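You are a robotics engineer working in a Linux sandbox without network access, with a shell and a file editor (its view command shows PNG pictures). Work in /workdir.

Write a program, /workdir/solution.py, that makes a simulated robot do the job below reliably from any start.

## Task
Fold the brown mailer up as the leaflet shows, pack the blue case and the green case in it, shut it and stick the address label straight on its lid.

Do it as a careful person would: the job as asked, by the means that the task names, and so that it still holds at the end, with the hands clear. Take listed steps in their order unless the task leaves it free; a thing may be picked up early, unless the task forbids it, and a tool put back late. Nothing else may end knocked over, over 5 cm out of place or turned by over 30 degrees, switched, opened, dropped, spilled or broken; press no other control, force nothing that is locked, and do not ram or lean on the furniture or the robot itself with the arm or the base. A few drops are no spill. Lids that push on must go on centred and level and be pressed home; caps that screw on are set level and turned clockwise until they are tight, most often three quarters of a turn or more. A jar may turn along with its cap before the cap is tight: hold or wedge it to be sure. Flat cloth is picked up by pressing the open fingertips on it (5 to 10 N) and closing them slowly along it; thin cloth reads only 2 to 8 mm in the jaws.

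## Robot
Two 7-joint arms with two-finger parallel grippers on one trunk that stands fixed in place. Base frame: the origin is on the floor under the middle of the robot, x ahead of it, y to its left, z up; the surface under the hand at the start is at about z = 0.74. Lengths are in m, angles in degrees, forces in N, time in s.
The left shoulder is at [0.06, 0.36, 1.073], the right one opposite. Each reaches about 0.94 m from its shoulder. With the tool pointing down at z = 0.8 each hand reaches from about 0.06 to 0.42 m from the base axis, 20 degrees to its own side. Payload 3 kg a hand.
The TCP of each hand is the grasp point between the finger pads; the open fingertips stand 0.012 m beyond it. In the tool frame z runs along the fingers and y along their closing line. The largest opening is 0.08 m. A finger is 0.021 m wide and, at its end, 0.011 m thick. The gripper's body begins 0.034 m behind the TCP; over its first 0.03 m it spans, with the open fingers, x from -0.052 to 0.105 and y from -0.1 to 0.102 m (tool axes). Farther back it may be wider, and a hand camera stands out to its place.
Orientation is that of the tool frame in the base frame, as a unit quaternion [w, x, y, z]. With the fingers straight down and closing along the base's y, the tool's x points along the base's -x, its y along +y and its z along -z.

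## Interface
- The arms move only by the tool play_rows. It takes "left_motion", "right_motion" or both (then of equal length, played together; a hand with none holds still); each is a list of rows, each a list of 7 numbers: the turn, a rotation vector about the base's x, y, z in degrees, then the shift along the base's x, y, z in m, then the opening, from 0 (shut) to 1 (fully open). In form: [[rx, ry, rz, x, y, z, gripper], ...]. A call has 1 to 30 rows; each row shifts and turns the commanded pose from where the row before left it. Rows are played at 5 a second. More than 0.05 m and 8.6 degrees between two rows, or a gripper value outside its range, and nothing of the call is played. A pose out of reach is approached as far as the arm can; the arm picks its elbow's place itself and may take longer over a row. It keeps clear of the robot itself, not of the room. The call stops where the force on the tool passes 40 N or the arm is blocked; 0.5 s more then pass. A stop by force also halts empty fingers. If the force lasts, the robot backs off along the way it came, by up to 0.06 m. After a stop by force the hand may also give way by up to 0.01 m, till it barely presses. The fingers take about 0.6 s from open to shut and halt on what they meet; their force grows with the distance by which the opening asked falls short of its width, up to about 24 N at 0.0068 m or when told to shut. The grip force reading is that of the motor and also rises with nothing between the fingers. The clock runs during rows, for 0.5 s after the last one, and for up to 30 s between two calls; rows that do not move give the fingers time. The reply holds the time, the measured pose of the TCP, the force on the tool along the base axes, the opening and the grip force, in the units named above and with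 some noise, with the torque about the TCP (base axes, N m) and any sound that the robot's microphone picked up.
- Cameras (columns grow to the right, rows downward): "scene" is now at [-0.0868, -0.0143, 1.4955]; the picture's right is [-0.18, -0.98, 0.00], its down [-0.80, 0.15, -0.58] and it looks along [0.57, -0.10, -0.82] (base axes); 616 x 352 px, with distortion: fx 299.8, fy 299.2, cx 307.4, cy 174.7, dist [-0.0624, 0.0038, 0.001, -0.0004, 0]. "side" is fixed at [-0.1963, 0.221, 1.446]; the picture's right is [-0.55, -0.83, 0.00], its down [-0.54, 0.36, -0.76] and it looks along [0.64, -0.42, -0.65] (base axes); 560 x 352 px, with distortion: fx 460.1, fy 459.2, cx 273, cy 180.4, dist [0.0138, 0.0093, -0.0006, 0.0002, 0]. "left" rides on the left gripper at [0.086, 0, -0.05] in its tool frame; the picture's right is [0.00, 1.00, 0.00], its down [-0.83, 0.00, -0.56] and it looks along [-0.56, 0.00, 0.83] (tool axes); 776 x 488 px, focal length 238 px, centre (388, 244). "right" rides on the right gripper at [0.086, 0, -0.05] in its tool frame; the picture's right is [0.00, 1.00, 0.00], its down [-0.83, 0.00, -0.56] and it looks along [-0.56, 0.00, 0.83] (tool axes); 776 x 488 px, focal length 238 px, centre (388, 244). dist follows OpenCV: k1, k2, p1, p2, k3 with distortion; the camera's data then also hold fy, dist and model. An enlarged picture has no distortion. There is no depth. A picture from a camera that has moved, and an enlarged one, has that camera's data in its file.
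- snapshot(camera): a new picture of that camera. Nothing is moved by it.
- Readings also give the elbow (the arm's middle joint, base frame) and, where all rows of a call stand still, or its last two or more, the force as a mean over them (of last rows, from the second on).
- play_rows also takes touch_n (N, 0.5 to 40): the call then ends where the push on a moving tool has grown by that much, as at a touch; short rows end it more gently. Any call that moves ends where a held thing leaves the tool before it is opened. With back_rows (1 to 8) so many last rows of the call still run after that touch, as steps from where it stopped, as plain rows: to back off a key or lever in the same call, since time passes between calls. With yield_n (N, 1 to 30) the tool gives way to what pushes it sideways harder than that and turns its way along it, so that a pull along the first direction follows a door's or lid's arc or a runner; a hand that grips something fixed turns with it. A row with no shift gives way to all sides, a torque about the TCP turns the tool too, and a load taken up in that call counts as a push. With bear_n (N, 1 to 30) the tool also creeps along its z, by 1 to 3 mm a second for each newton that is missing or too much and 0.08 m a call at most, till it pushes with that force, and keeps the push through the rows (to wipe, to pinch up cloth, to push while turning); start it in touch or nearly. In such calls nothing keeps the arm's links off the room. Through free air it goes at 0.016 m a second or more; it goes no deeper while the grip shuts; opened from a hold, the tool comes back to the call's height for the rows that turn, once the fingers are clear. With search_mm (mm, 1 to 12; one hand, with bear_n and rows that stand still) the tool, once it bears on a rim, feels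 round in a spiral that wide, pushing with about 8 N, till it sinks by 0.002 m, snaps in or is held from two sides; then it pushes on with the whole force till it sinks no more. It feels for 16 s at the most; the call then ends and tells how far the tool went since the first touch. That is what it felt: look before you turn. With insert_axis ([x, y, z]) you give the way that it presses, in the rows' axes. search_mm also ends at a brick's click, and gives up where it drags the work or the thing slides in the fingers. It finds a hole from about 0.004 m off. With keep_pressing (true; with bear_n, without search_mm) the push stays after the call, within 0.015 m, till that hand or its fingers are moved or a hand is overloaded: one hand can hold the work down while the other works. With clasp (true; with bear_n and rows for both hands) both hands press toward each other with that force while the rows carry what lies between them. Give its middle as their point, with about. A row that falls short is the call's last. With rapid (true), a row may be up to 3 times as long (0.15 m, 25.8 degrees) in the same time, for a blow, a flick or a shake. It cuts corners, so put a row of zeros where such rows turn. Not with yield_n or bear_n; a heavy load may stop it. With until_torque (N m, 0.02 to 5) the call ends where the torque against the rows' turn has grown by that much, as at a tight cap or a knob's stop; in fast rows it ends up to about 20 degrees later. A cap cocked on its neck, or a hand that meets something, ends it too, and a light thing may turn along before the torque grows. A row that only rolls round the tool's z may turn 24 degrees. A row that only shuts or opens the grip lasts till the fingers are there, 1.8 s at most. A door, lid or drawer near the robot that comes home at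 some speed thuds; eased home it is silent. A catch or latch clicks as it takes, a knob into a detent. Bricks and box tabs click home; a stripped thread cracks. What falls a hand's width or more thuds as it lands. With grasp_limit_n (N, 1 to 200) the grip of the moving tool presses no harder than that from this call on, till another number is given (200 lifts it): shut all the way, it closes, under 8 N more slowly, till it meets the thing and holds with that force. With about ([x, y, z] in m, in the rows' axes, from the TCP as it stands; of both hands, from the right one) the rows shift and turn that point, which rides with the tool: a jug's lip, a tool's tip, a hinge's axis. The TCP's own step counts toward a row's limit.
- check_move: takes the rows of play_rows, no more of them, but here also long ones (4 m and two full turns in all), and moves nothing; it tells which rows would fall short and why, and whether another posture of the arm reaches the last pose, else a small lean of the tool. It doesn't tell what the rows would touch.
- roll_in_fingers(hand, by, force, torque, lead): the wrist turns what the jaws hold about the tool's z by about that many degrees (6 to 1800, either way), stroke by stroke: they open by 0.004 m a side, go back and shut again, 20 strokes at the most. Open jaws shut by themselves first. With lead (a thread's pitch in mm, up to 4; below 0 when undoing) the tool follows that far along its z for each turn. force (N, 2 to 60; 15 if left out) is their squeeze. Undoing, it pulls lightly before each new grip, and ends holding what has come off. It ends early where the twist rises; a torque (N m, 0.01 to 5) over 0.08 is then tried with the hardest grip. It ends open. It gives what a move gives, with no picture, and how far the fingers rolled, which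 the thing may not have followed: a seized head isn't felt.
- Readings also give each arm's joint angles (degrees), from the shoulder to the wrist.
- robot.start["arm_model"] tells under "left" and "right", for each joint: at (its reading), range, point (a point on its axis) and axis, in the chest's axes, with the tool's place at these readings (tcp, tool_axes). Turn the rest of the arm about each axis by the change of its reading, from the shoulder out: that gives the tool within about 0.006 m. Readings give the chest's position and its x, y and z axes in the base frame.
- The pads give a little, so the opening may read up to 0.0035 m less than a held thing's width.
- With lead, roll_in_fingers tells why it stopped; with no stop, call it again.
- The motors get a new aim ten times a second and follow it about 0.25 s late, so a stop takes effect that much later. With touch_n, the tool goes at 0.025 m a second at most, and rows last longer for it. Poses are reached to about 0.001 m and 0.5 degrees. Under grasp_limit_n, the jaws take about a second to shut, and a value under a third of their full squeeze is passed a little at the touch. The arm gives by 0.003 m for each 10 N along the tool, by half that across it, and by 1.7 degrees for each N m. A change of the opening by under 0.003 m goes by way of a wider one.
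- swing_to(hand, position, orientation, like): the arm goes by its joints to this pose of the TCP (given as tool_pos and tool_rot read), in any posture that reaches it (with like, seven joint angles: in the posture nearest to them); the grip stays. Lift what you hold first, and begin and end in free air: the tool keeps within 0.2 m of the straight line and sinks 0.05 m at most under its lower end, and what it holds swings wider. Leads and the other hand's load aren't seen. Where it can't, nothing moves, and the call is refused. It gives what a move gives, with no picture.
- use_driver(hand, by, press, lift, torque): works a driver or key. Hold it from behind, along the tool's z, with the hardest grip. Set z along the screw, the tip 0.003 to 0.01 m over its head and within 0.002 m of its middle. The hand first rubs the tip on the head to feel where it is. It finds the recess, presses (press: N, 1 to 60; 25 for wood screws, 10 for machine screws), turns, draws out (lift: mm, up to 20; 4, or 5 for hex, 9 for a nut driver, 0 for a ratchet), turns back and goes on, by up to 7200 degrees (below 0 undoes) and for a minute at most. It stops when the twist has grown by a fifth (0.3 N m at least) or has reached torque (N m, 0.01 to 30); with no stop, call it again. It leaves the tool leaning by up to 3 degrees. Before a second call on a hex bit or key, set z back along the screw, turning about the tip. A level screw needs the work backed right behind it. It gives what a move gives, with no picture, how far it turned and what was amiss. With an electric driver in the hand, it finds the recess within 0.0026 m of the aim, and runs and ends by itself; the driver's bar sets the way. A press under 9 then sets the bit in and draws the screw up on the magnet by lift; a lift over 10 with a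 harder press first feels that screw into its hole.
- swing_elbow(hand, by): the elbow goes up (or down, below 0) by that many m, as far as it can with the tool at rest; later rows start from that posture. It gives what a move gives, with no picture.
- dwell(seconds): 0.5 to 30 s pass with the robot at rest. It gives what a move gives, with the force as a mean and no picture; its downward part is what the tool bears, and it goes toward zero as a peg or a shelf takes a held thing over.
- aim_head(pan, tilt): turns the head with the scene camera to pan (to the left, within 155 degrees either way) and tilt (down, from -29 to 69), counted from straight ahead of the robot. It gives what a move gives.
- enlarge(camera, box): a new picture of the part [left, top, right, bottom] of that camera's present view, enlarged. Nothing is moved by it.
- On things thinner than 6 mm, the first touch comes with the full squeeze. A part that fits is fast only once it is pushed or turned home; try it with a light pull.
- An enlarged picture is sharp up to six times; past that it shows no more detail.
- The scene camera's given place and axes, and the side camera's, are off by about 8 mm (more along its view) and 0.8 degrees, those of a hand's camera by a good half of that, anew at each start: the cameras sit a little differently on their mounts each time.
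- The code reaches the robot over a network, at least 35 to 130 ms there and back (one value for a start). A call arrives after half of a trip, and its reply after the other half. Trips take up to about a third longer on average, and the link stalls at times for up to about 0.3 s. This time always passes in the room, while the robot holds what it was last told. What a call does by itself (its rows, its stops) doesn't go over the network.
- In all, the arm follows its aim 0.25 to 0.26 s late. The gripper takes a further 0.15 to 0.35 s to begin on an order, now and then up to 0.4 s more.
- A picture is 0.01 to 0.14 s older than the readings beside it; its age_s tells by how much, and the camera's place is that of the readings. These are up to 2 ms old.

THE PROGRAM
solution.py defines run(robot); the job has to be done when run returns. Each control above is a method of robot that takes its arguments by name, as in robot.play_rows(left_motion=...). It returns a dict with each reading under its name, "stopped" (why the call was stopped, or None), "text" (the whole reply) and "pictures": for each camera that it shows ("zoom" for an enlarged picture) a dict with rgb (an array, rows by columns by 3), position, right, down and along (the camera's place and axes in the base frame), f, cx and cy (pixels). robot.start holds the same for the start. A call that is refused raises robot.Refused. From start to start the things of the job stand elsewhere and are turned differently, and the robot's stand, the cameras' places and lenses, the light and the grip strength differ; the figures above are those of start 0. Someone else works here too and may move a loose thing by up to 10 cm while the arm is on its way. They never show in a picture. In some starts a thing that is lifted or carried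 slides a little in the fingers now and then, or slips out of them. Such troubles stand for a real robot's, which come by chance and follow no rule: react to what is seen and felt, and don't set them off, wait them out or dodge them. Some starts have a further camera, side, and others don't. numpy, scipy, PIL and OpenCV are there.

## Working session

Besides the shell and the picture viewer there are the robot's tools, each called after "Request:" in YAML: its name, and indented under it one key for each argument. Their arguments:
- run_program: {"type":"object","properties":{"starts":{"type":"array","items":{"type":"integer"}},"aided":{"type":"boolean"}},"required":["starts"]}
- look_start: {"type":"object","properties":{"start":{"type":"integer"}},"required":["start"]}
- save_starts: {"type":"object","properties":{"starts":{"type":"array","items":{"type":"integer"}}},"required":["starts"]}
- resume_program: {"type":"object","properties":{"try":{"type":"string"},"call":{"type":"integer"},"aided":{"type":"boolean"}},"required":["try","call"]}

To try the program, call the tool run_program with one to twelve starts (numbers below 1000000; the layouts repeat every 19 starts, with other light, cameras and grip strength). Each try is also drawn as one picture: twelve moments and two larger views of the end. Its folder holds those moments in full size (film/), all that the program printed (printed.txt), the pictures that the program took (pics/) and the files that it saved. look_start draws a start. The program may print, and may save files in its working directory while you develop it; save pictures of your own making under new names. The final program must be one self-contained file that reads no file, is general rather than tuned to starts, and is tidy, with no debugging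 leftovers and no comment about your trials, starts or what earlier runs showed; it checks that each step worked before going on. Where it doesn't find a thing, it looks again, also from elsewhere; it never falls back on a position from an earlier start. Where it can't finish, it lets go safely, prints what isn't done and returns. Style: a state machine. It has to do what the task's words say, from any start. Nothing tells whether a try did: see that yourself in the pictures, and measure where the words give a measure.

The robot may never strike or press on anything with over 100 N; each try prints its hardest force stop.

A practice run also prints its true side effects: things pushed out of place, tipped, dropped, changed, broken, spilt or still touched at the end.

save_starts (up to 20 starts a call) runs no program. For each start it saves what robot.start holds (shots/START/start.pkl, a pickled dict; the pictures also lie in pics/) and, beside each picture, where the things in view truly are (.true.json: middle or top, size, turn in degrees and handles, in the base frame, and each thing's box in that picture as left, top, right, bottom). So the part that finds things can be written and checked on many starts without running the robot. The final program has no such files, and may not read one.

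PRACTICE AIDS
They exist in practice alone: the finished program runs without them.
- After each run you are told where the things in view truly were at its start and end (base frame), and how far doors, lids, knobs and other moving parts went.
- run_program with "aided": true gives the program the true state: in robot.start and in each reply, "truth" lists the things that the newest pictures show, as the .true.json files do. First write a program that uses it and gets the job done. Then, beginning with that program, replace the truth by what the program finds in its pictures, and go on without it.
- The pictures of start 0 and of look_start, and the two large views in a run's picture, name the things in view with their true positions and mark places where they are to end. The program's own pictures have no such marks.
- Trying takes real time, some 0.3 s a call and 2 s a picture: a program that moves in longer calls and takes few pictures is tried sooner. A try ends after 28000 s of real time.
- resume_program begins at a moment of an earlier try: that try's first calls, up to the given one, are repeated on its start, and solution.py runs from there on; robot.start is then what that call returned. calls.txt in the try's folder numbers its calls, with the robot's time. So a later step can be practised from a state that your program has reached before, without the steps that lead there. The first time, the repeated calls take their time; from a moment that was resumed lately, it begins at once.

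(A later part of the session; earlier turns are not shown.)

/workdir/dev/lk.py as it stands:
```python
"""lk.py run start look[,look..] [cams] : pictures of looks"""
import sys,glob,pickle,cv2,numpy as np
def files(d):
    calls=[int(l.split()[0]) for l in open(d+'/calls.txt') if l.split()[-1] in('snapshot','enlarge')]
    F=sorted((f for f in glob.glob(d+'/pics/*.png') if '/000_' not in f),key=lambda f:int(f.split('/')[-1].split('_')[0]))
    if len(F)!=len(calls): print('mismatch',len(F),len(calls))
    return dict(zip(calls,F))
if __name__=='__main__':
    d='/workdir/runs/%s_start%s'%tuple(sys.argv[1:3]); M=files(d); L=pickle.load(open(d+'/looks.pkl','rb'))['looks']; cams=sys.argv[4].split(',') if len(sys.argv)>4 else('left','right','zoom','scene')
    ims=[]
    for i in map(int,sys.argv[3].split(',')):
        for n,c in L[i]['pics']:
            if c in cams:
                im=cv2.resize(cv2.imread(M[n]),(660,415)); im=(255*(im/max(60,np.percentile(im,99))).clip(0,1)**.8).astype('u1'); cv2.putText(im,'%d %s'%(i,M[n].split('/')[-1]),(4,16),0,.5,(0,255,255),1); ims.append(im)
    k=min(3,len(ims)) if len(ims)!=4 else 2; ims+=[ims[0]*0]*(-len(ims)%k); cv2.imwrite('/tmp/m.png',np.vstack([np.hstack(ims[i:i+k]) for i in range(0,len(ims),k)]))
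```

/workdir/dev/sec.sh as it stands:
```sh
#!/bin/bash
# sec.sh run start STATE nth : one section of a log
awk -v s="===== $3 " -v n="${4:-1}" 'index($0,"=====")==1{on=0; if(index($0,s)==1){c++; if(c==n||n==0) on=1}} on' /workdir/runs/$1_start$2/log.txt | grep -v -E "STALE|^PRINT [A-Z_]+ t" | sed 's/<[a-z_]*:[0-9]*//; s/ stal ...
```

```bash
cd /workdir/dev; python lk.py 066 4 81,82 zoom,right; cat stub.py
```

```text
"""kinematic dry run of the whole job: python stub.py layouts"""
import pickle,sys,io,contextlib,multiprocessing as mp,traceback
from lay import things
for f in('core.py','kin.py','shape.py','fold.py','job.py','consts.py'): exec(compile(open('/workdir/dev/'+f).read(),f,'exec'))
def caller():
    fr=sys._getframe(2); out=[]
    while fr: out.append(fr.f_code.co_name); fr=fr.f_back
    return out
class R:
    class Refused(Exception): pass
    def __init__(s,k):
        s.start=st=dict(pickle.load(open(f'/workdir/shots/{k}/start.pkl','rb'))); st['arm_model']=MODEL; s.s=dict(st,text='',stopped=None); s.A={h:Arm(h,MODEL[h],st) for h in HANDS}; s.notes={}; s.t=0
        s.q={h:np.radians(st[h+'_joint angles']) for h in HANDS}; s.P={h:s.A[h].chain(s.q[h])[0] for h in HANDS}; s.w={h:.08 for h in HANDS}; s.wall=LAYOUTS[k][1]-.015; s.A['right'].wall=s.wall; s.out()
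    def out(s):
        for h in HANDS:
            q=Rotation.from_matrix(s.P[h].R).as_quat(); s.s.update({h+'_tool_pos':s.P[h].p,h+'_tool_rot':[q[3],*q[:3]],h+'_gripper_width':s.w[h],h+'_joint angles':np.degrees(s.q[h]),h+'_force':[0,0,24*(getattr(s,'keep',0)==h)]})
        return dict(s.s)
    def note(s,what,v,h):
        c=caller(); n=[x for x in c if x in vars(Worker) and x not in('move','bear','land','carry','travel','approach','fly_over') or x=='drag']; k=(G.state[:8],h[0],n[0] if n else '',what)
        if V and k not in s.notes and what!='q4':
            fr=sys._getframe(1); ls=[]
            while fr: ls+=['%s:%d'%(fr.f_code.co_name,fr.f_lineno)]*(fr.f_code.co_filename=='fold.py' and fr.f_code.co_name!='move'); fr=fr.f_back
            G.v.append('     ! %s %s %s q%s p%s'%(k,round(v),ls[:3],np.degrees(s.q[h]).round().astype(int),(s.P[h].p*1000).round().astype(int)))
        s.notes[k]=min(s.notes.get(k,999),v)
    def check(s,h):
        o=HANDS[h=='left']; g=s.A[h].gap(s.q[h],s.A[o],s.q[o]); w=s.A[h].wall_gap(s.q[h]); q4=np.degrees(s.q[h][3])
        if g<12: s.note('gap',g,h)
        if w<3: s.note('wall',w,h)
        if q4>166: s.note('q4',-q4,h)
    def play_rows(s,**k):
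        c=caller(); s.s['text']='click' if 'latch_side' in c else ''
        for h in HANDS:
            rows=k.get(h+'_motion',[]); assert len(rows)<=30
            if rows: s.t+=(.2*len(rows)+.6)/(1+('left_motion' in k and 'right_motion' in k))
            if rows and getattr(s,'keep',0)==h: s.keep=0
            if rows and k.get('keep_pressing'): s.keep=h
            for r in rows:
                assert np.linalg.norm(r[:3])<=8.6 and np.linalg.norm(r[3:6])<=0.05 and 0<=r[6]<=1,r
                s.P[h]=Pose(s.P[h].p+r[3:6],Rotation.from_rotvec(r[:3],degrees=True).as_matrix()@s.P[h].R,0); s.w[h]=max(r[6]*.08,.051 if {'take_case','carry'}&set(c) else .002)
                q=s.A[h].follow(s.q[h],[s.P[h]])
                if q is None: s.note('REACH',0,h)
                else: s.q[h]=q[-1]
                s.check(h)
        return s.out()
    def swing_to(s,hand,position,orientation,like):
        s.t+=3; a=s.q[hand]
        if G.state.startswith(V): G.v.append('   %s %s swing %s'%(G.state,hand,np.degrees(np.radians(like)).round().astype(int)))
        for q in np.linspace(a,np.radians(like),10): s.q[hand]=q; s.check(hand)
        if abs(a-s.q[hand])[:6].max()>np.radians(130): s.note('bigswing',-np.degrees(abs(a-s.q[hand]).max()),hand)
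        s.P[hand]=Pose(vec(*position),Rotation.from_quat([*orientation[1:],orientation[0]]).as_matrix(),0); return s.out()
class G: state=''
V=tuple(sys.argv[2].split(',')) if len(sys.argv)>2 else ()
class Eyes:
    def __init__(s,r,h):
        T=things(G.k); g=lambda n:[Site(vec(*t['c'][:2],TABLE),t['yaw']) for t in T if t['name']==n]
        s.site=g('brown mailer')[0]; s.cases=dict(zip(CASES,g('case'))); s.label=g('address label')[0]; G.E=s; s.n=0; s.mat=vec(*LAYOUTS[G.k][:2])*1000
        s.angles={p:0. for p in ['front wall','back wall','lid','tuck flap']+[h+' '+p for h in HANDS for p in('front ear','back ear','outer wall','wall top','inner wall','lid wing')]}
    def check_mailer(s): s.n+=1
    def foresee(s,g,m=()): s.angles.update(g)
    def foresee_move(s,about,shift,by):
        o=about+shift*.93+turn(UP,by*.93)@(s.site.origin-about); s.site=Site(vec(*o[:2],TABLE),s.site.yaw+by*.93)
    def settle(s): pass
    def slopes(s): return s.angles['back wall'],s.angles['back wall']+s.angles['lid']
    def survey(s): pass
    def find_case(s,c): G.c=c; return s.cases[c]
    def share_in_box(s,c): return 1
    def find_label(s): return s.label
    def find_stuck_label(s): return Site(s.site.point((19,0,0)),s.site.yaw)
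    label_place=find_stuck_label
_draw=Worker.draw
def draw(s,goal): _draw(s,goal); G.E.site=Site(goal.origin+vec(*DXY,0),goal.yaw+DYAW)
Worker.draw=draw
import os; DYAW=float(os.environ.get('DYAW',0)); DXY=eval(os.environ.get('DXY','0,0'))
_park=Worker.park_case
def park(s,place,o): _park(s,place,o); G.E.cases[G.c]=place
Worker.park_case=park
_sw=Hands.swing
def sw(s,hand,*path):
    try: return _sw(s,hand,*path)
    except Trouble:
        a=s.arms[hand]; o=HANDS[hand=='left']; P=a.postures(list(path)); G.v.append('   NOWAY %s %s now %s'%(hand,[p.p.round(3) for p in path],np.degrees(s.joints(hand)).round())+''.join('\n      %.1f %s gap %.0f wall %.0f'%(c,np.degrees(q).round(),a.gap(q,s.arms[o],s.joints(o)),a.wall_gap(q)) for c,q in P[:3])); raise KeyboardInterrupt
Hands.swing=sw
def one(k):
    G.k=k; G.v=[]; r=R(k); o=io.StringIO()
    with contextlib.redirect_stdout(o):
        try:
            job=Job(r)
            def told(st,f):
                def g(): G.state=st.name; return f()
                return g
            job.steps={k:told(k,f) for k,f in job.steps.items()}; job.run()
        except KeyboardInterrupt: print('NOWAY',G.state,G.v[-1])
        except Exception: traceback.print_exc(file=o)
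    if V: return '\n'.join([str(k)]+G.v)
    return '%d t%.0f looks %d %s  %s'%(k,r.t,G.E.n,o.getvalue().strip()[:600].replace('The mailer is folded, packed, shut and labelled.','ok'),'; '.join('%s %.0f'%(' '.join(a),abs(v) if a[3] in('q4','bigswing') else v) for a,v in r.notes.items()))
with mp.Pool(2) as p:
    for s in p.imap(one,eval(sys.argv[1])): print(s,flush=True)
```

View /tmp/m.png

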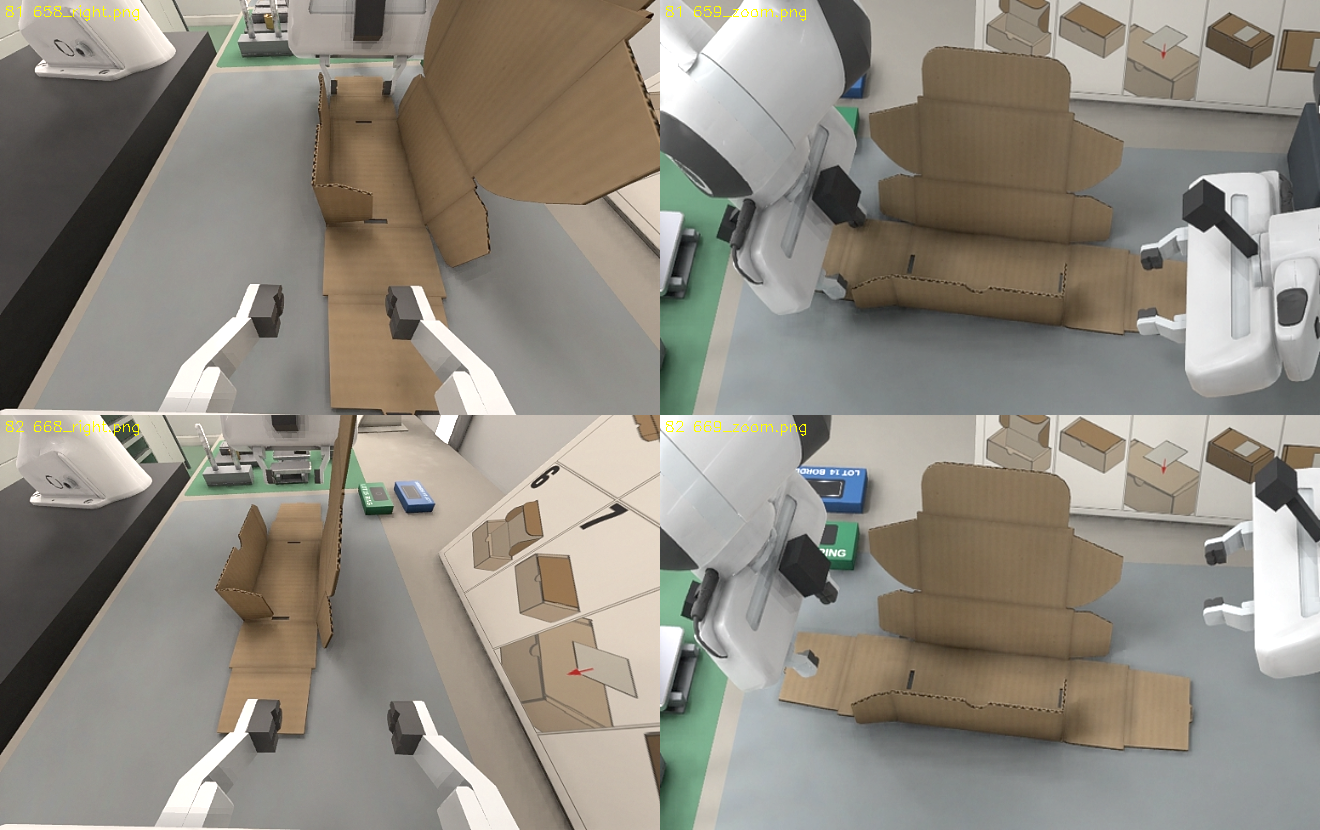

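```bash
cd /workdir/dev; ./sec.sh 066 10 LEFT_FLAP 0 130 | cut -c1-130 | grep -v -E "draw_off|rise:|swing:"; ./sec.sh 066 13 LEFT_FLAP 1 130; for k in 0 1 3 4 6 7 9 10 13 15 17 18; do echo -n "$k:$(grep -c 'drag.*passed its limit' /workdir/runs/066_start$k/log.txt) "; done
```

```text
===== LEFT_FLAP call 474
477 t647 travel:1019 L p[-185    1   62] F[ 0 -1  0] w59.9
   look 65 #480 m0.79 cpu0.4 @483 -36 -87.4 fw=87 bw=84 lid=6 tuck=44 lfe=93 lbe=94 llw=-3 rfe=92 rbe=89 row=89 rwt=95 riw=85
481 t648 raise_flap:1106 L p[-185    1   33] F[ 0 -1  1] w59.9
482 t650 land:1045 L p[-186   -1   18] F[-1  0  1] w59.9
483 t652 bear:985 L p[-185    1   14] F[ 0 -1  5] w59.8
484 t653 raise_flap:1110 L p[-185    1   14] F[ 0 -1  0] w59.9
485 t655 bear:985 L p[-177    2   15] F[ 0 -1  0] w59.9
486 t657 bear:985 L p[-177   -1   17] F[-4  0  0] w60.4
487 t658 bear:985 L p[-177   -1   15] F[-4 -1  2] w60.5
488 t660 bear:985 L p[-177   -1   15] F[-3  0  3] w60.3
489 t663 raise_flap:1127 L p[-171    2   44] F[-4  1  0] w60.7
490 t665 raise_flap:1127 L p[-159    0   59] F[ 0 -1  0] w60.2
491 t667 raise_flap:1127 L p[-139    0   66] F[ 1 -1  0] w60.2
492 t668 raise_flap:1132 L p[-118    1   70] F[1 0 0] w60.2
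493 t670 raise_flap:1133 L p[-156    1   87] F[0 0 0] w60.2
   look 66 #496 m0.82/0.82 cpu0.6 @485 -38 -88.6 fw=86 bw=85 lid=5 tuck=45 lfe=93 lbe=94 llw=-2 rfe=92 rbe=89 row=90 rwt=95 riw=85
PRINT Trouble raising the left side: the side flap did not stay up
===== LEFT_FLAP call 499
500 t676 approach:1024 L p[-185    0   61] F[0 0 0] w60.0
   look 67 #503 m0.82 cpu0.5 @484 -38 -88.6 fw=87 bw=84 lid=5 tuck=45 lfe=93 lbe=95 lwt=2 llw=-3 rfe=92 rbe=89 row=90 rwt=95 riw=8
504 t678 raise_flap:1106 L p[-187    0   32] F[ 0 -1  0] w60.0
505 t680 land:1045 L p[-186   -1   18] F[-1 -1  0] w60.0
506 t682 bear:985 L p[-186    0   15] F[-1  0  5] w60.0
507 t682 raise_flap:1110 L p[-186    0   15] F[ 0 -1  1] w59.7
508 t684 bear:985 L p[-180   -2   16] F[ 0 -1  0] w59.8
509 t686 bear:985 L p[-176   -1   16] F[-5  0 -1] w60.3
510 t688 bear:985 L p[-176   -1   16] F[-5  0  0] w60.9
511 t690 bear:985 L p[-176   -1   15] F[-4 -2  4] w60.7
512 t692 bear:985 L p[-176   -1   15] F[-5 -2  6] w61.0
513 t695 raise_flap:1127 L p[-171   -1   43] F[-3 -1  0] w60.2
514 t697 raise_flap:1127 L p[-159    0   59] F[-4  0  2] w60.2
515 t698 raise_flap:1127 L p[-140   -1   70] F[-1  0  1] w60.2
516 t700 raise_flap:1132 L p[-119   -2   73] F[-2 -1 -1] w60.1
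517 t701 raise_flap:1133 L p[-158   -1   89] F[ 0  0 -1] w59.7
   look 68 #520 m0.81 cpu0.3 @485 -39 -88.6 fw=85 bw=85 lid=4 tuck=46 lfe=93 lbe=95 lwt=14 liw=18 llw=-2 rfe=92 rbe=89 row=90 rwt=
===== LEFT_FLAP call 558
559 t790 rise:1008 L p[-163   32  251] F[0 1 0] w59.9
560 t793 swing:233 L p[-186    0  252] F[ 0 -1  0] w59.9 q[ 10   6  20 124   2  48  22]
561 t795 travel:1019 L p[-183    1   60] F[-1  0  0] w59.9
   look 75 #564 m0.79 cpu0.4 @515 -106 -96.2 fw=87 bw=70 lid=15 tuck=9 lfe=93 lbe=83 llw=-3 rfe=93 rbe=91 row=91 rwt=92 riw=85 rlw
565 t796 raise_flap:1106 L p[-185    0   32] F[-1  0 -1] w59.9
566 t798 land:1045 L p[-186    0   18] F[0 0 0] w59.9
567 t800 bear:985 L p[-185    0   14] F[0 0 4] w59.9
568 t801 raise_flap:1110 L p[-185    0   14] F[0 0 0] w60.2
569 t803 bear:985 L p[-177    0   16] F[-3  0  1] w60.6
570 t805 bear:985 L p[-177    2   15] F[-5  0 -1] w60.9
571 t807 bear:985 L p[-177    2   14] F[-5  0  3] w60.9
572 t808 bear:985 L p[-177    2   14] F[-3 -1  4] w60.3
573 t812 raise_flap:1127 L p[-173    0   41] F[-4  1  0] w60.3
574 t814 raise_flap:1127 L p[-154    1   56] F[-1  0  0] w60.2
575 t815 raise_flap:1127 L p[-134    0   59] F[0 0 0] w60.2
576 t817 raise_flap:1132 L p[-113    1   66] F[0 0 0] w60.2
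577 t818 raise_flap:1133 L p[-150    0   83] F[0 0 0] w60.2
   look 76 #580 m0.79 cpu0.4 @514 -107 -96.1 fw=85 bw=70 lid=15 tuck=9 lfe=94 lbe=82 llw=-3 rfe=93 rbe=91 row=91 rwt=92 riw=85 rlw
PRINT Trouble raising the left side: the side flap did not stay up
581 t820 draw_off:1041 L p[-151    1   82] F[ 1 -1  0] w68.2
582 t822 draw_off:1041 L p[-156    2  133] F[0 0 0] w68.2
583 t824 draw_off:1041 L p[-155    1  162] F[0 0 0] w68.2
0:1 1:0 3:0 4:12 6:0 7:0 9:1 10:0 13:2 15:2 17:0 18:0 
```

```bash
cd /workdir/dev; for s in LEFT_WING RIGHT_WING TUCK SHUT HOME; do ./sec.sh 066 10 $s 1 175 | sed -E 's/ lfe=[0-9]+ lbe=[0-9]+ low=[0-9]+ lwt=[0-9]+ liw=[0-9]+//; s/ rfe=[0-9]+ rbe=[0-9]+ row=[0-9]+ rwt=[0-9]+ riw=[0-9]+//'; done
```

```text
===== LEFT_WING call 663
664 t861 rise:1008 L p[  0 -57 253] F[0 0 0] w56.5
665 t865 swing:233 L p[-160  127  253] F[1 0 1] w56.5 q[  0  14   9 125  81  64  46]
666 t866 travel:1019 L p[-159  127  126] F[0 0 0] w56.5
   look 96 #669 m0.85 cpu0.2 @483 -35 -86.5 fw=86 bw=85 lid=-17 tuck=43 TRUE lbe:89.3
670 t867 fold_wing:1354 L p[-119  127  108] F[0 0 0] w56.5
671 t870 fold_wing:1356 L p[-113   34  108] F[-1  0  0] w56.2
672 t873 fold_wing:1357 L p[-59  55 110] F[-2  0  0] w56.5
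673 t875 fold_wing:1358 L p[-57  43 109] F[ 0 -3  3] w6.9
674 t878 fold_wing:1359 L p[-94  33 109] F[1 0 0] w76.3
675 t879 fold_wing:1360 L p[-152   32  135] F[0 1 0] w76.3
   look 97 #678 m0.75/0.75 cpu0.6 @477 -33 -82.2 fw=86 bw=85 lid=-7 tuck=42 llw=95 TRUE lwt:89.6
===== RIGHT_WING call 678
679 t881 let_go:1077 R p[122 -21  98] F[0 1 1] w45.5
680 t883 rise:1008 L p[-147   49  251] F[0 1 0] w19.8
681 t886 swing:233 L p[-79 -24 252] F[0 0 0] w19.8 q[ 13  -8  17 152 122  48  29]
   look 98 #684 m0.75 cpu0.2 @477 -35 -81.9 fw=86 bw=85 lid=-7 tuck=42 llw=95 TRUE tuck:-4.6
685 t887 hold:1065 L p[-116  -32  251] F[0 0 0] w19.8
686 t888 hold:1066 L p[-117  -29  101] F[-1  0  1] w19.8
   look 99 #689 m0.81 cpu0.3 @477 -34 -81.9 fw=87 bw=85 lid=-7 tuck=41 llw=95 TRUE lwt:89.6
690 t890 hold:1068 L p[-79 -25  89] F[0 1 1] w19.8
691 t892 land:1045 L p[-79 -26  75] F[ 0 -1  0] w19.8
692 t893 bear:985 L p[-79 -25  73] F[ 0 -1  3] w19.8
693 t894 bear:985 L p[-79 -25  72] F[ 0 -2 12] w19.8
694 t896 bear:985 L p[-79 -25  72] F[-1 -5 22] w19.8
695 t899 rise:1008 R p[121 -22 245] F[0 1 1] w55.6
696 t901 swing:233 R p[160 121 252] F[-1  0  0] w55.6 q[  3  21  -2 114  69  79  46]
697 t902 travel:1019 R p[159 120 128] F[0 0 0] w55.6
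   look 100 #700 m0.82 cpu0.3 @477 -34 -81.8 fw=86 bw=85 lid=-7 tuck=40 llw=95
701 t904 fold_wing:1354 R p[118 120 109] F[0 0 0] w55.6
702 t907 fold_wing:1356 R p[113  34 110] F[ 1  1 -1] w55.4
703 t910 fold_wing:1357 R p[ 58  56 108] F[ 3 -1  2] w55.8
704 t912 fold_wing:1358 R p[ 56  44 109] F[-1 -3  1] w6.6
705 t914 fold_wing:1359 R p[ 92  32 108] F[0 0 0] w75.9
706 t916 fold_wing:1360 R p[151  31 135] F[-1  0  0] w75.9
   look 101 #709 m0.67/0.74 cpu0.4 @473 -37 -85.6 fw=86 bw=85 tuck=40 llw=94 rlw=95 TRUE lbe:89.3
===== TUCK call 709
710 t917 let_go:1077 L p[-116  -34   96] F[0 0 1] w20.0
711 t919 rise:1008 L p[-116  -34  250] F[ 1 -1  0] w52.1
712 t921 swing:233 L p[-90   0 251] F[0 0 0] w52.1 q[ 10   2   9 146 105  69  31]
   look 102 #715 m0.69/0.69 cpu1.7 @473 -37 -85.4 fw=86 bw=85 tuck=39 llw=94 rlw=96 TRUE tuck:-4.6
716 t924 hold:1065 L p[-129    1  252] F[ 0 -1  0] w52.1
717 t925 hold:1066 L p[-130    0   97] F[0 0 0] w52.1
   look 103 #720 m0.73 cpu0.3 @473 -36 -85.7 fw=87 bw=84 tuck=38 llw=94 rlw=95 TRUE lbe:89.3
721 t927 hold:1068 L p[-89  -1  89] F[0 0 1] w52.1
722 t928 land:1045 L p[-90   0  76] F[0 0 0] w52.1
723 t930 bear:985 L p[-89   1  74] F[0 0 5] w52.1
724 t931 bear:985 L p[-89   1  73] F[ 0  0 11] w52.1
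725 t933 bear:985 L p[-89   1  72] F[-2 -4 24] w52.1
726 t935 rise:1008 R p[148  45 252] F[ 0 -1  0] w79.9
727 t939 swing:233 R p[ 36  60 253] F[ 1  1 -1] w79.9 q[  5   8  27 122  -5  51 -59]
728 t940 travel:1019 R p[ 36  60 237] F[ 0  0 -1] w79.9
   look 104 #731 m0.70/0.70 cpu1.9 @473 -36 -86.0 fw=87 bw=83 lid=-3 tuck=38 llw=94 rlw=95 TRUE tuck:-4.6
732 t943 crease_tuck:1375 R p[ 34  67 186] F[-1  0 -1] w79.9
733 t945 pinch:1150 R p[ 34  67 186] F[0 0 1] w2.2
734 t950 crease_tuck:1380 R p[ 34  92 150] F[-1 -7  1] w2.7
735 t951 crease_tuck:1381 R p[ 36  53 179] F[2 1 1] w2.2
736 t953 crease_tuck:1382 R p[ 36  54 178] F[ 1  0 -1] w36.6
737 t954 crease_tuck:1383 R p[ 35  26 214] F[0 0 0] w36.6
   look 105 #740 m0.96/0.96 cpu0.4 @497 -37 -83.5 fw=86 bw=83 tuck=42 llw=94 rlw=95 TRUE lbe:89.3
===== SHUT call 740
741 t956 rise:1008 R p[ 33  -3 255] F[0 0 0] w56.3
742 t959 swing:233 R p[ 14  57 254] F[0 0 1] w56.3 q[ -4  29  40  96  -8  81 -58]
743 t960 travel:1019 R p[ 15  58 241] F[0 0 0] w56.3
   look 106 #746 m0.96 cpu0.2 @497 -36 -83.3 fw=87 bw=82 tuck=40 llw=94 rlw=95 TRUE lbe:89.3
747 t961 tip_lid:1426 R p[ 16  98 179] F[1 0 0] w56.3
748 t964 tip_lid:1429 R p[ 13  28 151] F[0 1 1] w56.1
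749 t966 tip_lid:1430 R p[ 16  26 128] F[ 0 -1  4] w50.3
750 t968 tip_lid:1431 R p[ 15  22 121] F[-2  0  4] w36.5
751 t973 tuck_in:1442 R p[ 15 -11  85] F[4 2 8] w42.8
  PEEK #752 lid=60.3 tuck=128.0 llw=92.6 rlw=94.7 fw=84.9
753 t976 tuck_in:1443 R p[ 15 -19  86] F[0 4 4] w64.2
  PEEK #754 lid=69.1 llw=92.6 tuck=101.3 rlw=94.7 fw=84.8
755 t977 tuck_in:1444 R p[ 15 -21  83] F[2 2 6] w63.1
  PEEK #756 lid=81.3 llw=92.6 tuck=95.8 fw=84.8 rlw=94.7
757 t979 bear:985 R p[ 15 -20  77] F[ 1 -2  9] w63.1
758 t980 tuck_in:1446 R p[ 15 -20  89] F[0 0 0] w63.5
  PEEK #759 lid=78.2 llw=92.5 tuck=97.7 fw=84.8 rlw=94.7
760 t982 tuck_in:1447 R p[ 15 -21 149] F[ 1  0 -1] w63.5
  PEEK #761 llw=92.5 lid=78.1 tuck=97.7 fw=84.8 rlw=94.7
   look 107 #764 m0.93/0.93 cpu1.1 @494 -37 -85.0 fw=87 bw=91 lid=98 tuck=90 llw=94 rlw=95 TRUE lbe:89.4 
===== HOME call 764
765 t986 rise:1008 R p[ 14 -19 251] F[ 0  0 -1] w0.0
766 t988 swing:233 R p[ 14 -21 252] F[0 0 0] w0.0 q[  0   0  37 131   0  49 -58]
767 t989 travel:1019 R p[ 16 -23 102] F[1 0 0] w0.0
   look 108 #770 m0.95 cpu0.2 @494 -36 -85.2 fw=87 bw=91 lid=98 tuck=90 llw=94 rlw=95 TRUE lid:77.8 tuck:
771 t991 press_lid:1457 R p[ 14 -23 114] F[-1  0  0] w0.0
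772 t994 press_lid:1458 R p[ 15 -23  76] F[0 0 3] w0.0
773 t997 bear:985 R p[ 17 -23  69] F[ 2 -4 16] w0.0
774 t998 press_lid:1460 R p[ 16 -23  78] F[-1  1  0] w0.0
775 t999 press_lid:1461 R p[ 16 -24 138] F[-1  0  0] w0.0
   look 109 #778 m0.96 cpu0.3 @494 -36 -85.1 fw=87 bw=91 lid=88 tuck=88 llw=94 rlw=95 TRUE lbe:89.4
```

```bash
cd /workdir/dev; python lk.py 066 13 75,76 zoom,left,right; ./sec.sh 066 13 LEFT_FLAP 0 90 | grep -E "raise_flap:1127|====" | cut -c1-80; for k in 3 7 9 0 1 4 6 13 15 17 18; do echo -n "$k: "; ./sec.sh 066 $k RIGHT_FLAP 1 90 | grep -E "raise_flap:1127" | cut -d' ' -f5- | sed 's/ w.*//' | tr '\n' ' '; echo; done
```

```text
===== LEFT_FLAP call 558
573 t812 raise_flap:1127 L p[-173    0   41] F[-4  1  0] w60.3
574 t814 raise_flap:1127 L p[-154    1   56] F[-1  0  0] w60.2
575 t815 raise_flap:1127 L p[-134    0   59] F[0 0 0] w60.2
===== LEFT_FLAP call 583
596 t842 raise_flap:1127 L p[-171    1   43] F[-5  1  0] w60.7
597 t844 raise_flap:1127 L p[-156    1   56] F[0 1 0] w60.0
598 t846 raise_flap:1127 L p[-133    2   59] F[0 0 0] w60.0
===== LEFT_FLAP call 605
618 t871 raise_flap:1127 L p[-173    2   43] F[-4  1  1] w60.6
619 t873 raise_flap:1127 L p[-154    1   55] F[-1  0  0] w60.4
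620 t875 raise_flap:1127 L p[-133    1   59] F[0 0 0] w60.4
===== LEFT_FLAP call 628
643 t906 raise_flap:1127 L p[-171   -1   43] F[0 1 0] w60.2
644 t908 raise_flap:1127 L p[-155    1   55] F[1 0 0] w60.2
645 t910 raise_flap:1127 L p[-134    1   61] F[-1  0  0] w60.2
===== LEFT_FLAP call 653
666 t937 raise_flap:1127 L p[-174    3   44] F[-5  0  1] w60.4
667 t939 raise_flap:1127 L p[-156    2   57] F[0 0 0] w60.1
668 t940 raise_flap:1127 L p[-135    2   61] F[ 0 -1  0] w60.1
===== LEFT_FLAP call 676
689 t967 raise_flap:1127 L p[-170    0   42] F[0 0 0] w60.1
690 t969 raise_flap:1127 L p[-150    1   52] F[0 0 0] w60.1
3: p[173  -1  43] F[4 1 0] p[162  -1  59] F[ 5 -1  2] p[145   0  71] F[1 0 0] 
7: p[173   1  43] F[3 0 1] p[162   1  60] F[4 0 1] p[145   1  71] F[1 0 1] 
9: p[173   1  44] F[4 1 0] p[161   1  59] F[4 0 1] p[145   2  71] F[ 1 -1  1] 
0: p[173   1  42] F[ 3 -1  0] p[161  -1  60] F[2 0 2] p[145   0  70] F[ 2 -1  1] 
1: p[174  -2  43] F[3 1 1] p[162   0  60] F[4 1 1] p[145   0  70] F[ 1 -1  1] 
4: p[172   0  42] F[4 1 0] p[160   0  59] F[4 0 1] p[144   0  71] F[2 1 2] 
6: p[172   0  42] F[4 0 1] p[162   1  61] F[3 0 2] p[143   0  70] F[ 2 -1  1] 
13: p[172   0  45] F[3 1 0] p[163   1  61] F[4 0 1] p[145   0  71] F[0 0 0] 
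15: p[172   1  42] F[4 0 0] p[161   1  59] F[3 0 2] p[145   0  71] F[2 0 0] 
17: p[172   0  44] F[ 3 -1  0] p[161  -1  60] F[ 4 -1  1] p[143   0  70] F[3 0 0] 
18: p[173   0  42] F[4 1 0] p[163  -1  59] F[3 0 1] p[146   0  70] F[2 0 1] 
```

View /tmp/m.png

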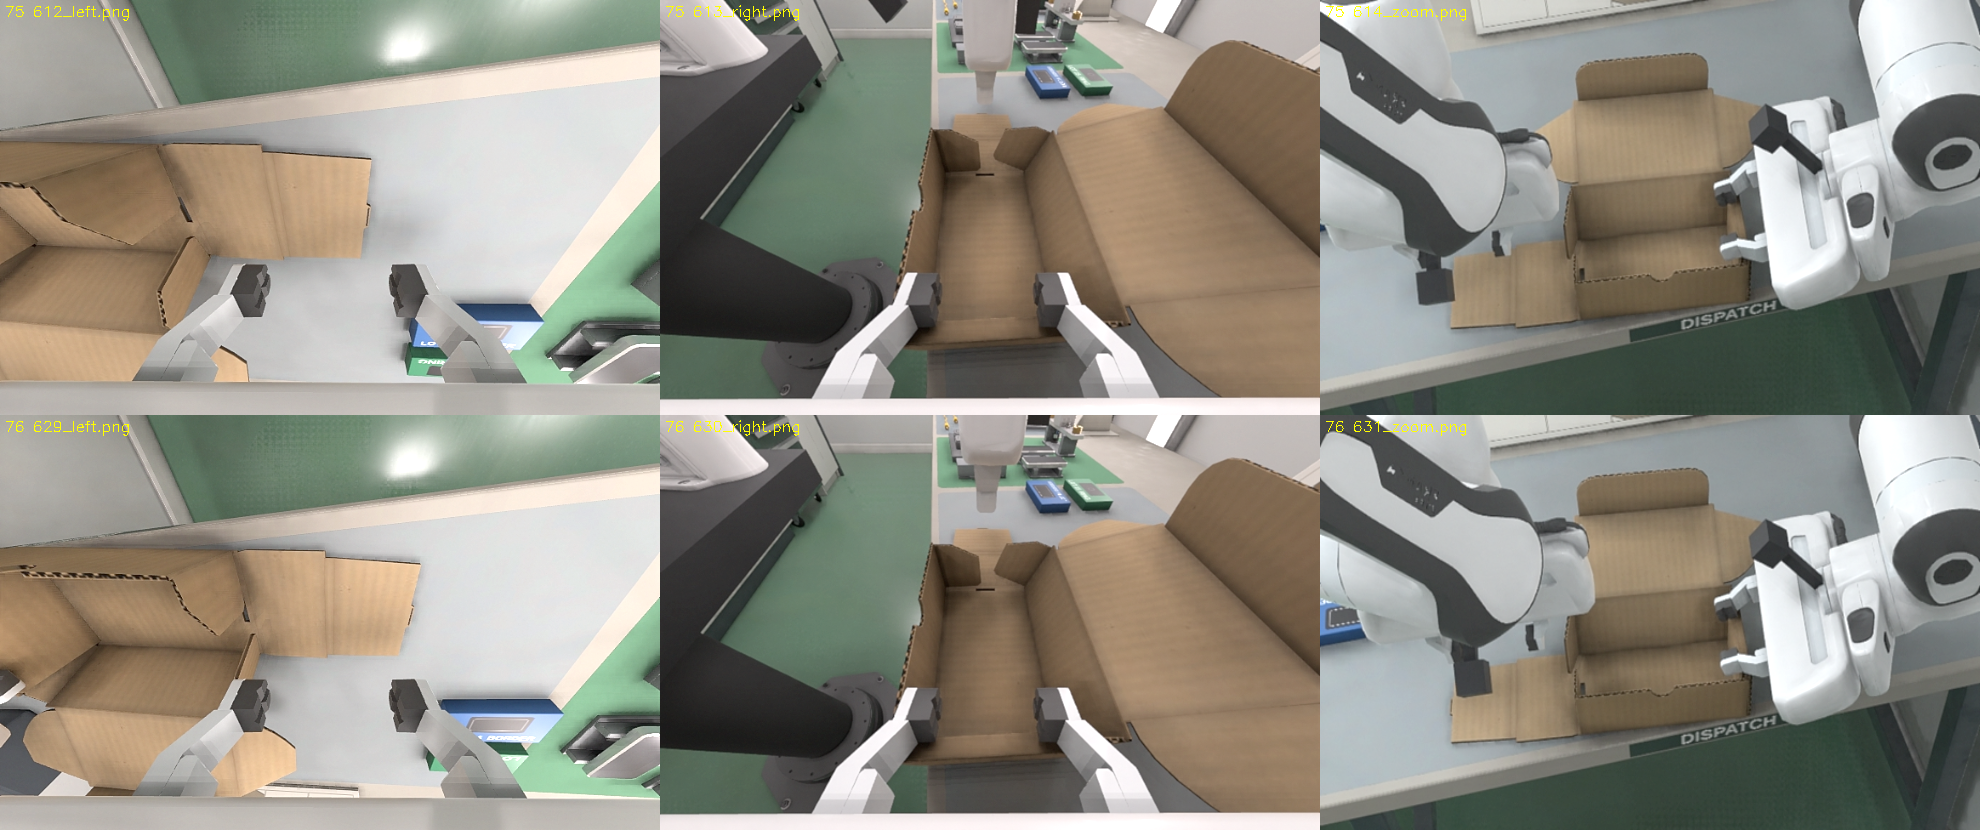

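```bash
cd /workdir/dev; ls; wc -l core.py kin.py shape.py sight.py eyes.py fold.py job.py dbg.py consts.py e50.py; cat mk.sh; cat e50.py
```

```text
c1.py
clear.py
consts.py
core.py
data.py
dbg.py
e32.py
e40.py
e41.py
e42.py
e50.py
ed.py
eyes.py
fold.py
g.py
job.py
kin.py
lay.py
lib.py
lk.py
m.py
mk.sh
mo.py
mock.py
mont.py
off.py
old
old65
ortho.py
p
pipe.py
pr.sh
pv.py
rp.py
rs.py
sec.sh
shape.py
sight.py
smoke.py
st1.py
stub.py
sum.sh
t.py
t1.py
t2.py
t3.py
t4.py
t5.py
t6.py
t7.py
v1.py
v2.py
v3.py
v4.py
v5.py
v6.py
v7.py
v8.py
v9.py
   247 core.py
   117 kin.py
    41 shape.py
   280 sight.py
   259 eyes.py
   608 fold.py
   368 job.py
    87 dbg.py
     2 consts.py
     1 e50.py
  2010 total
#!/bin/bash
# mk.sh [extra.py] : debug build;  mk.sh final : tidy build
cd /workdir/dev
if [ "$1" = final ]; then cat core.py kin.py shape.py sight.py eyes.py fold.py job.py > ../solution.py
else cat core.py kin.py shape.py sight.py eyes.py fold.py job.py dbg.py consts.py "$@" > ../solution.py; fi
python -c "exec(compile(open('/workdir/solution.py').read(),'s','exec'))"; python -m pyflakes ../solution.py 2>/dev/null | head
D.PEEK={'tuck_in':'fw bw lid tuck llw rlw'}
```

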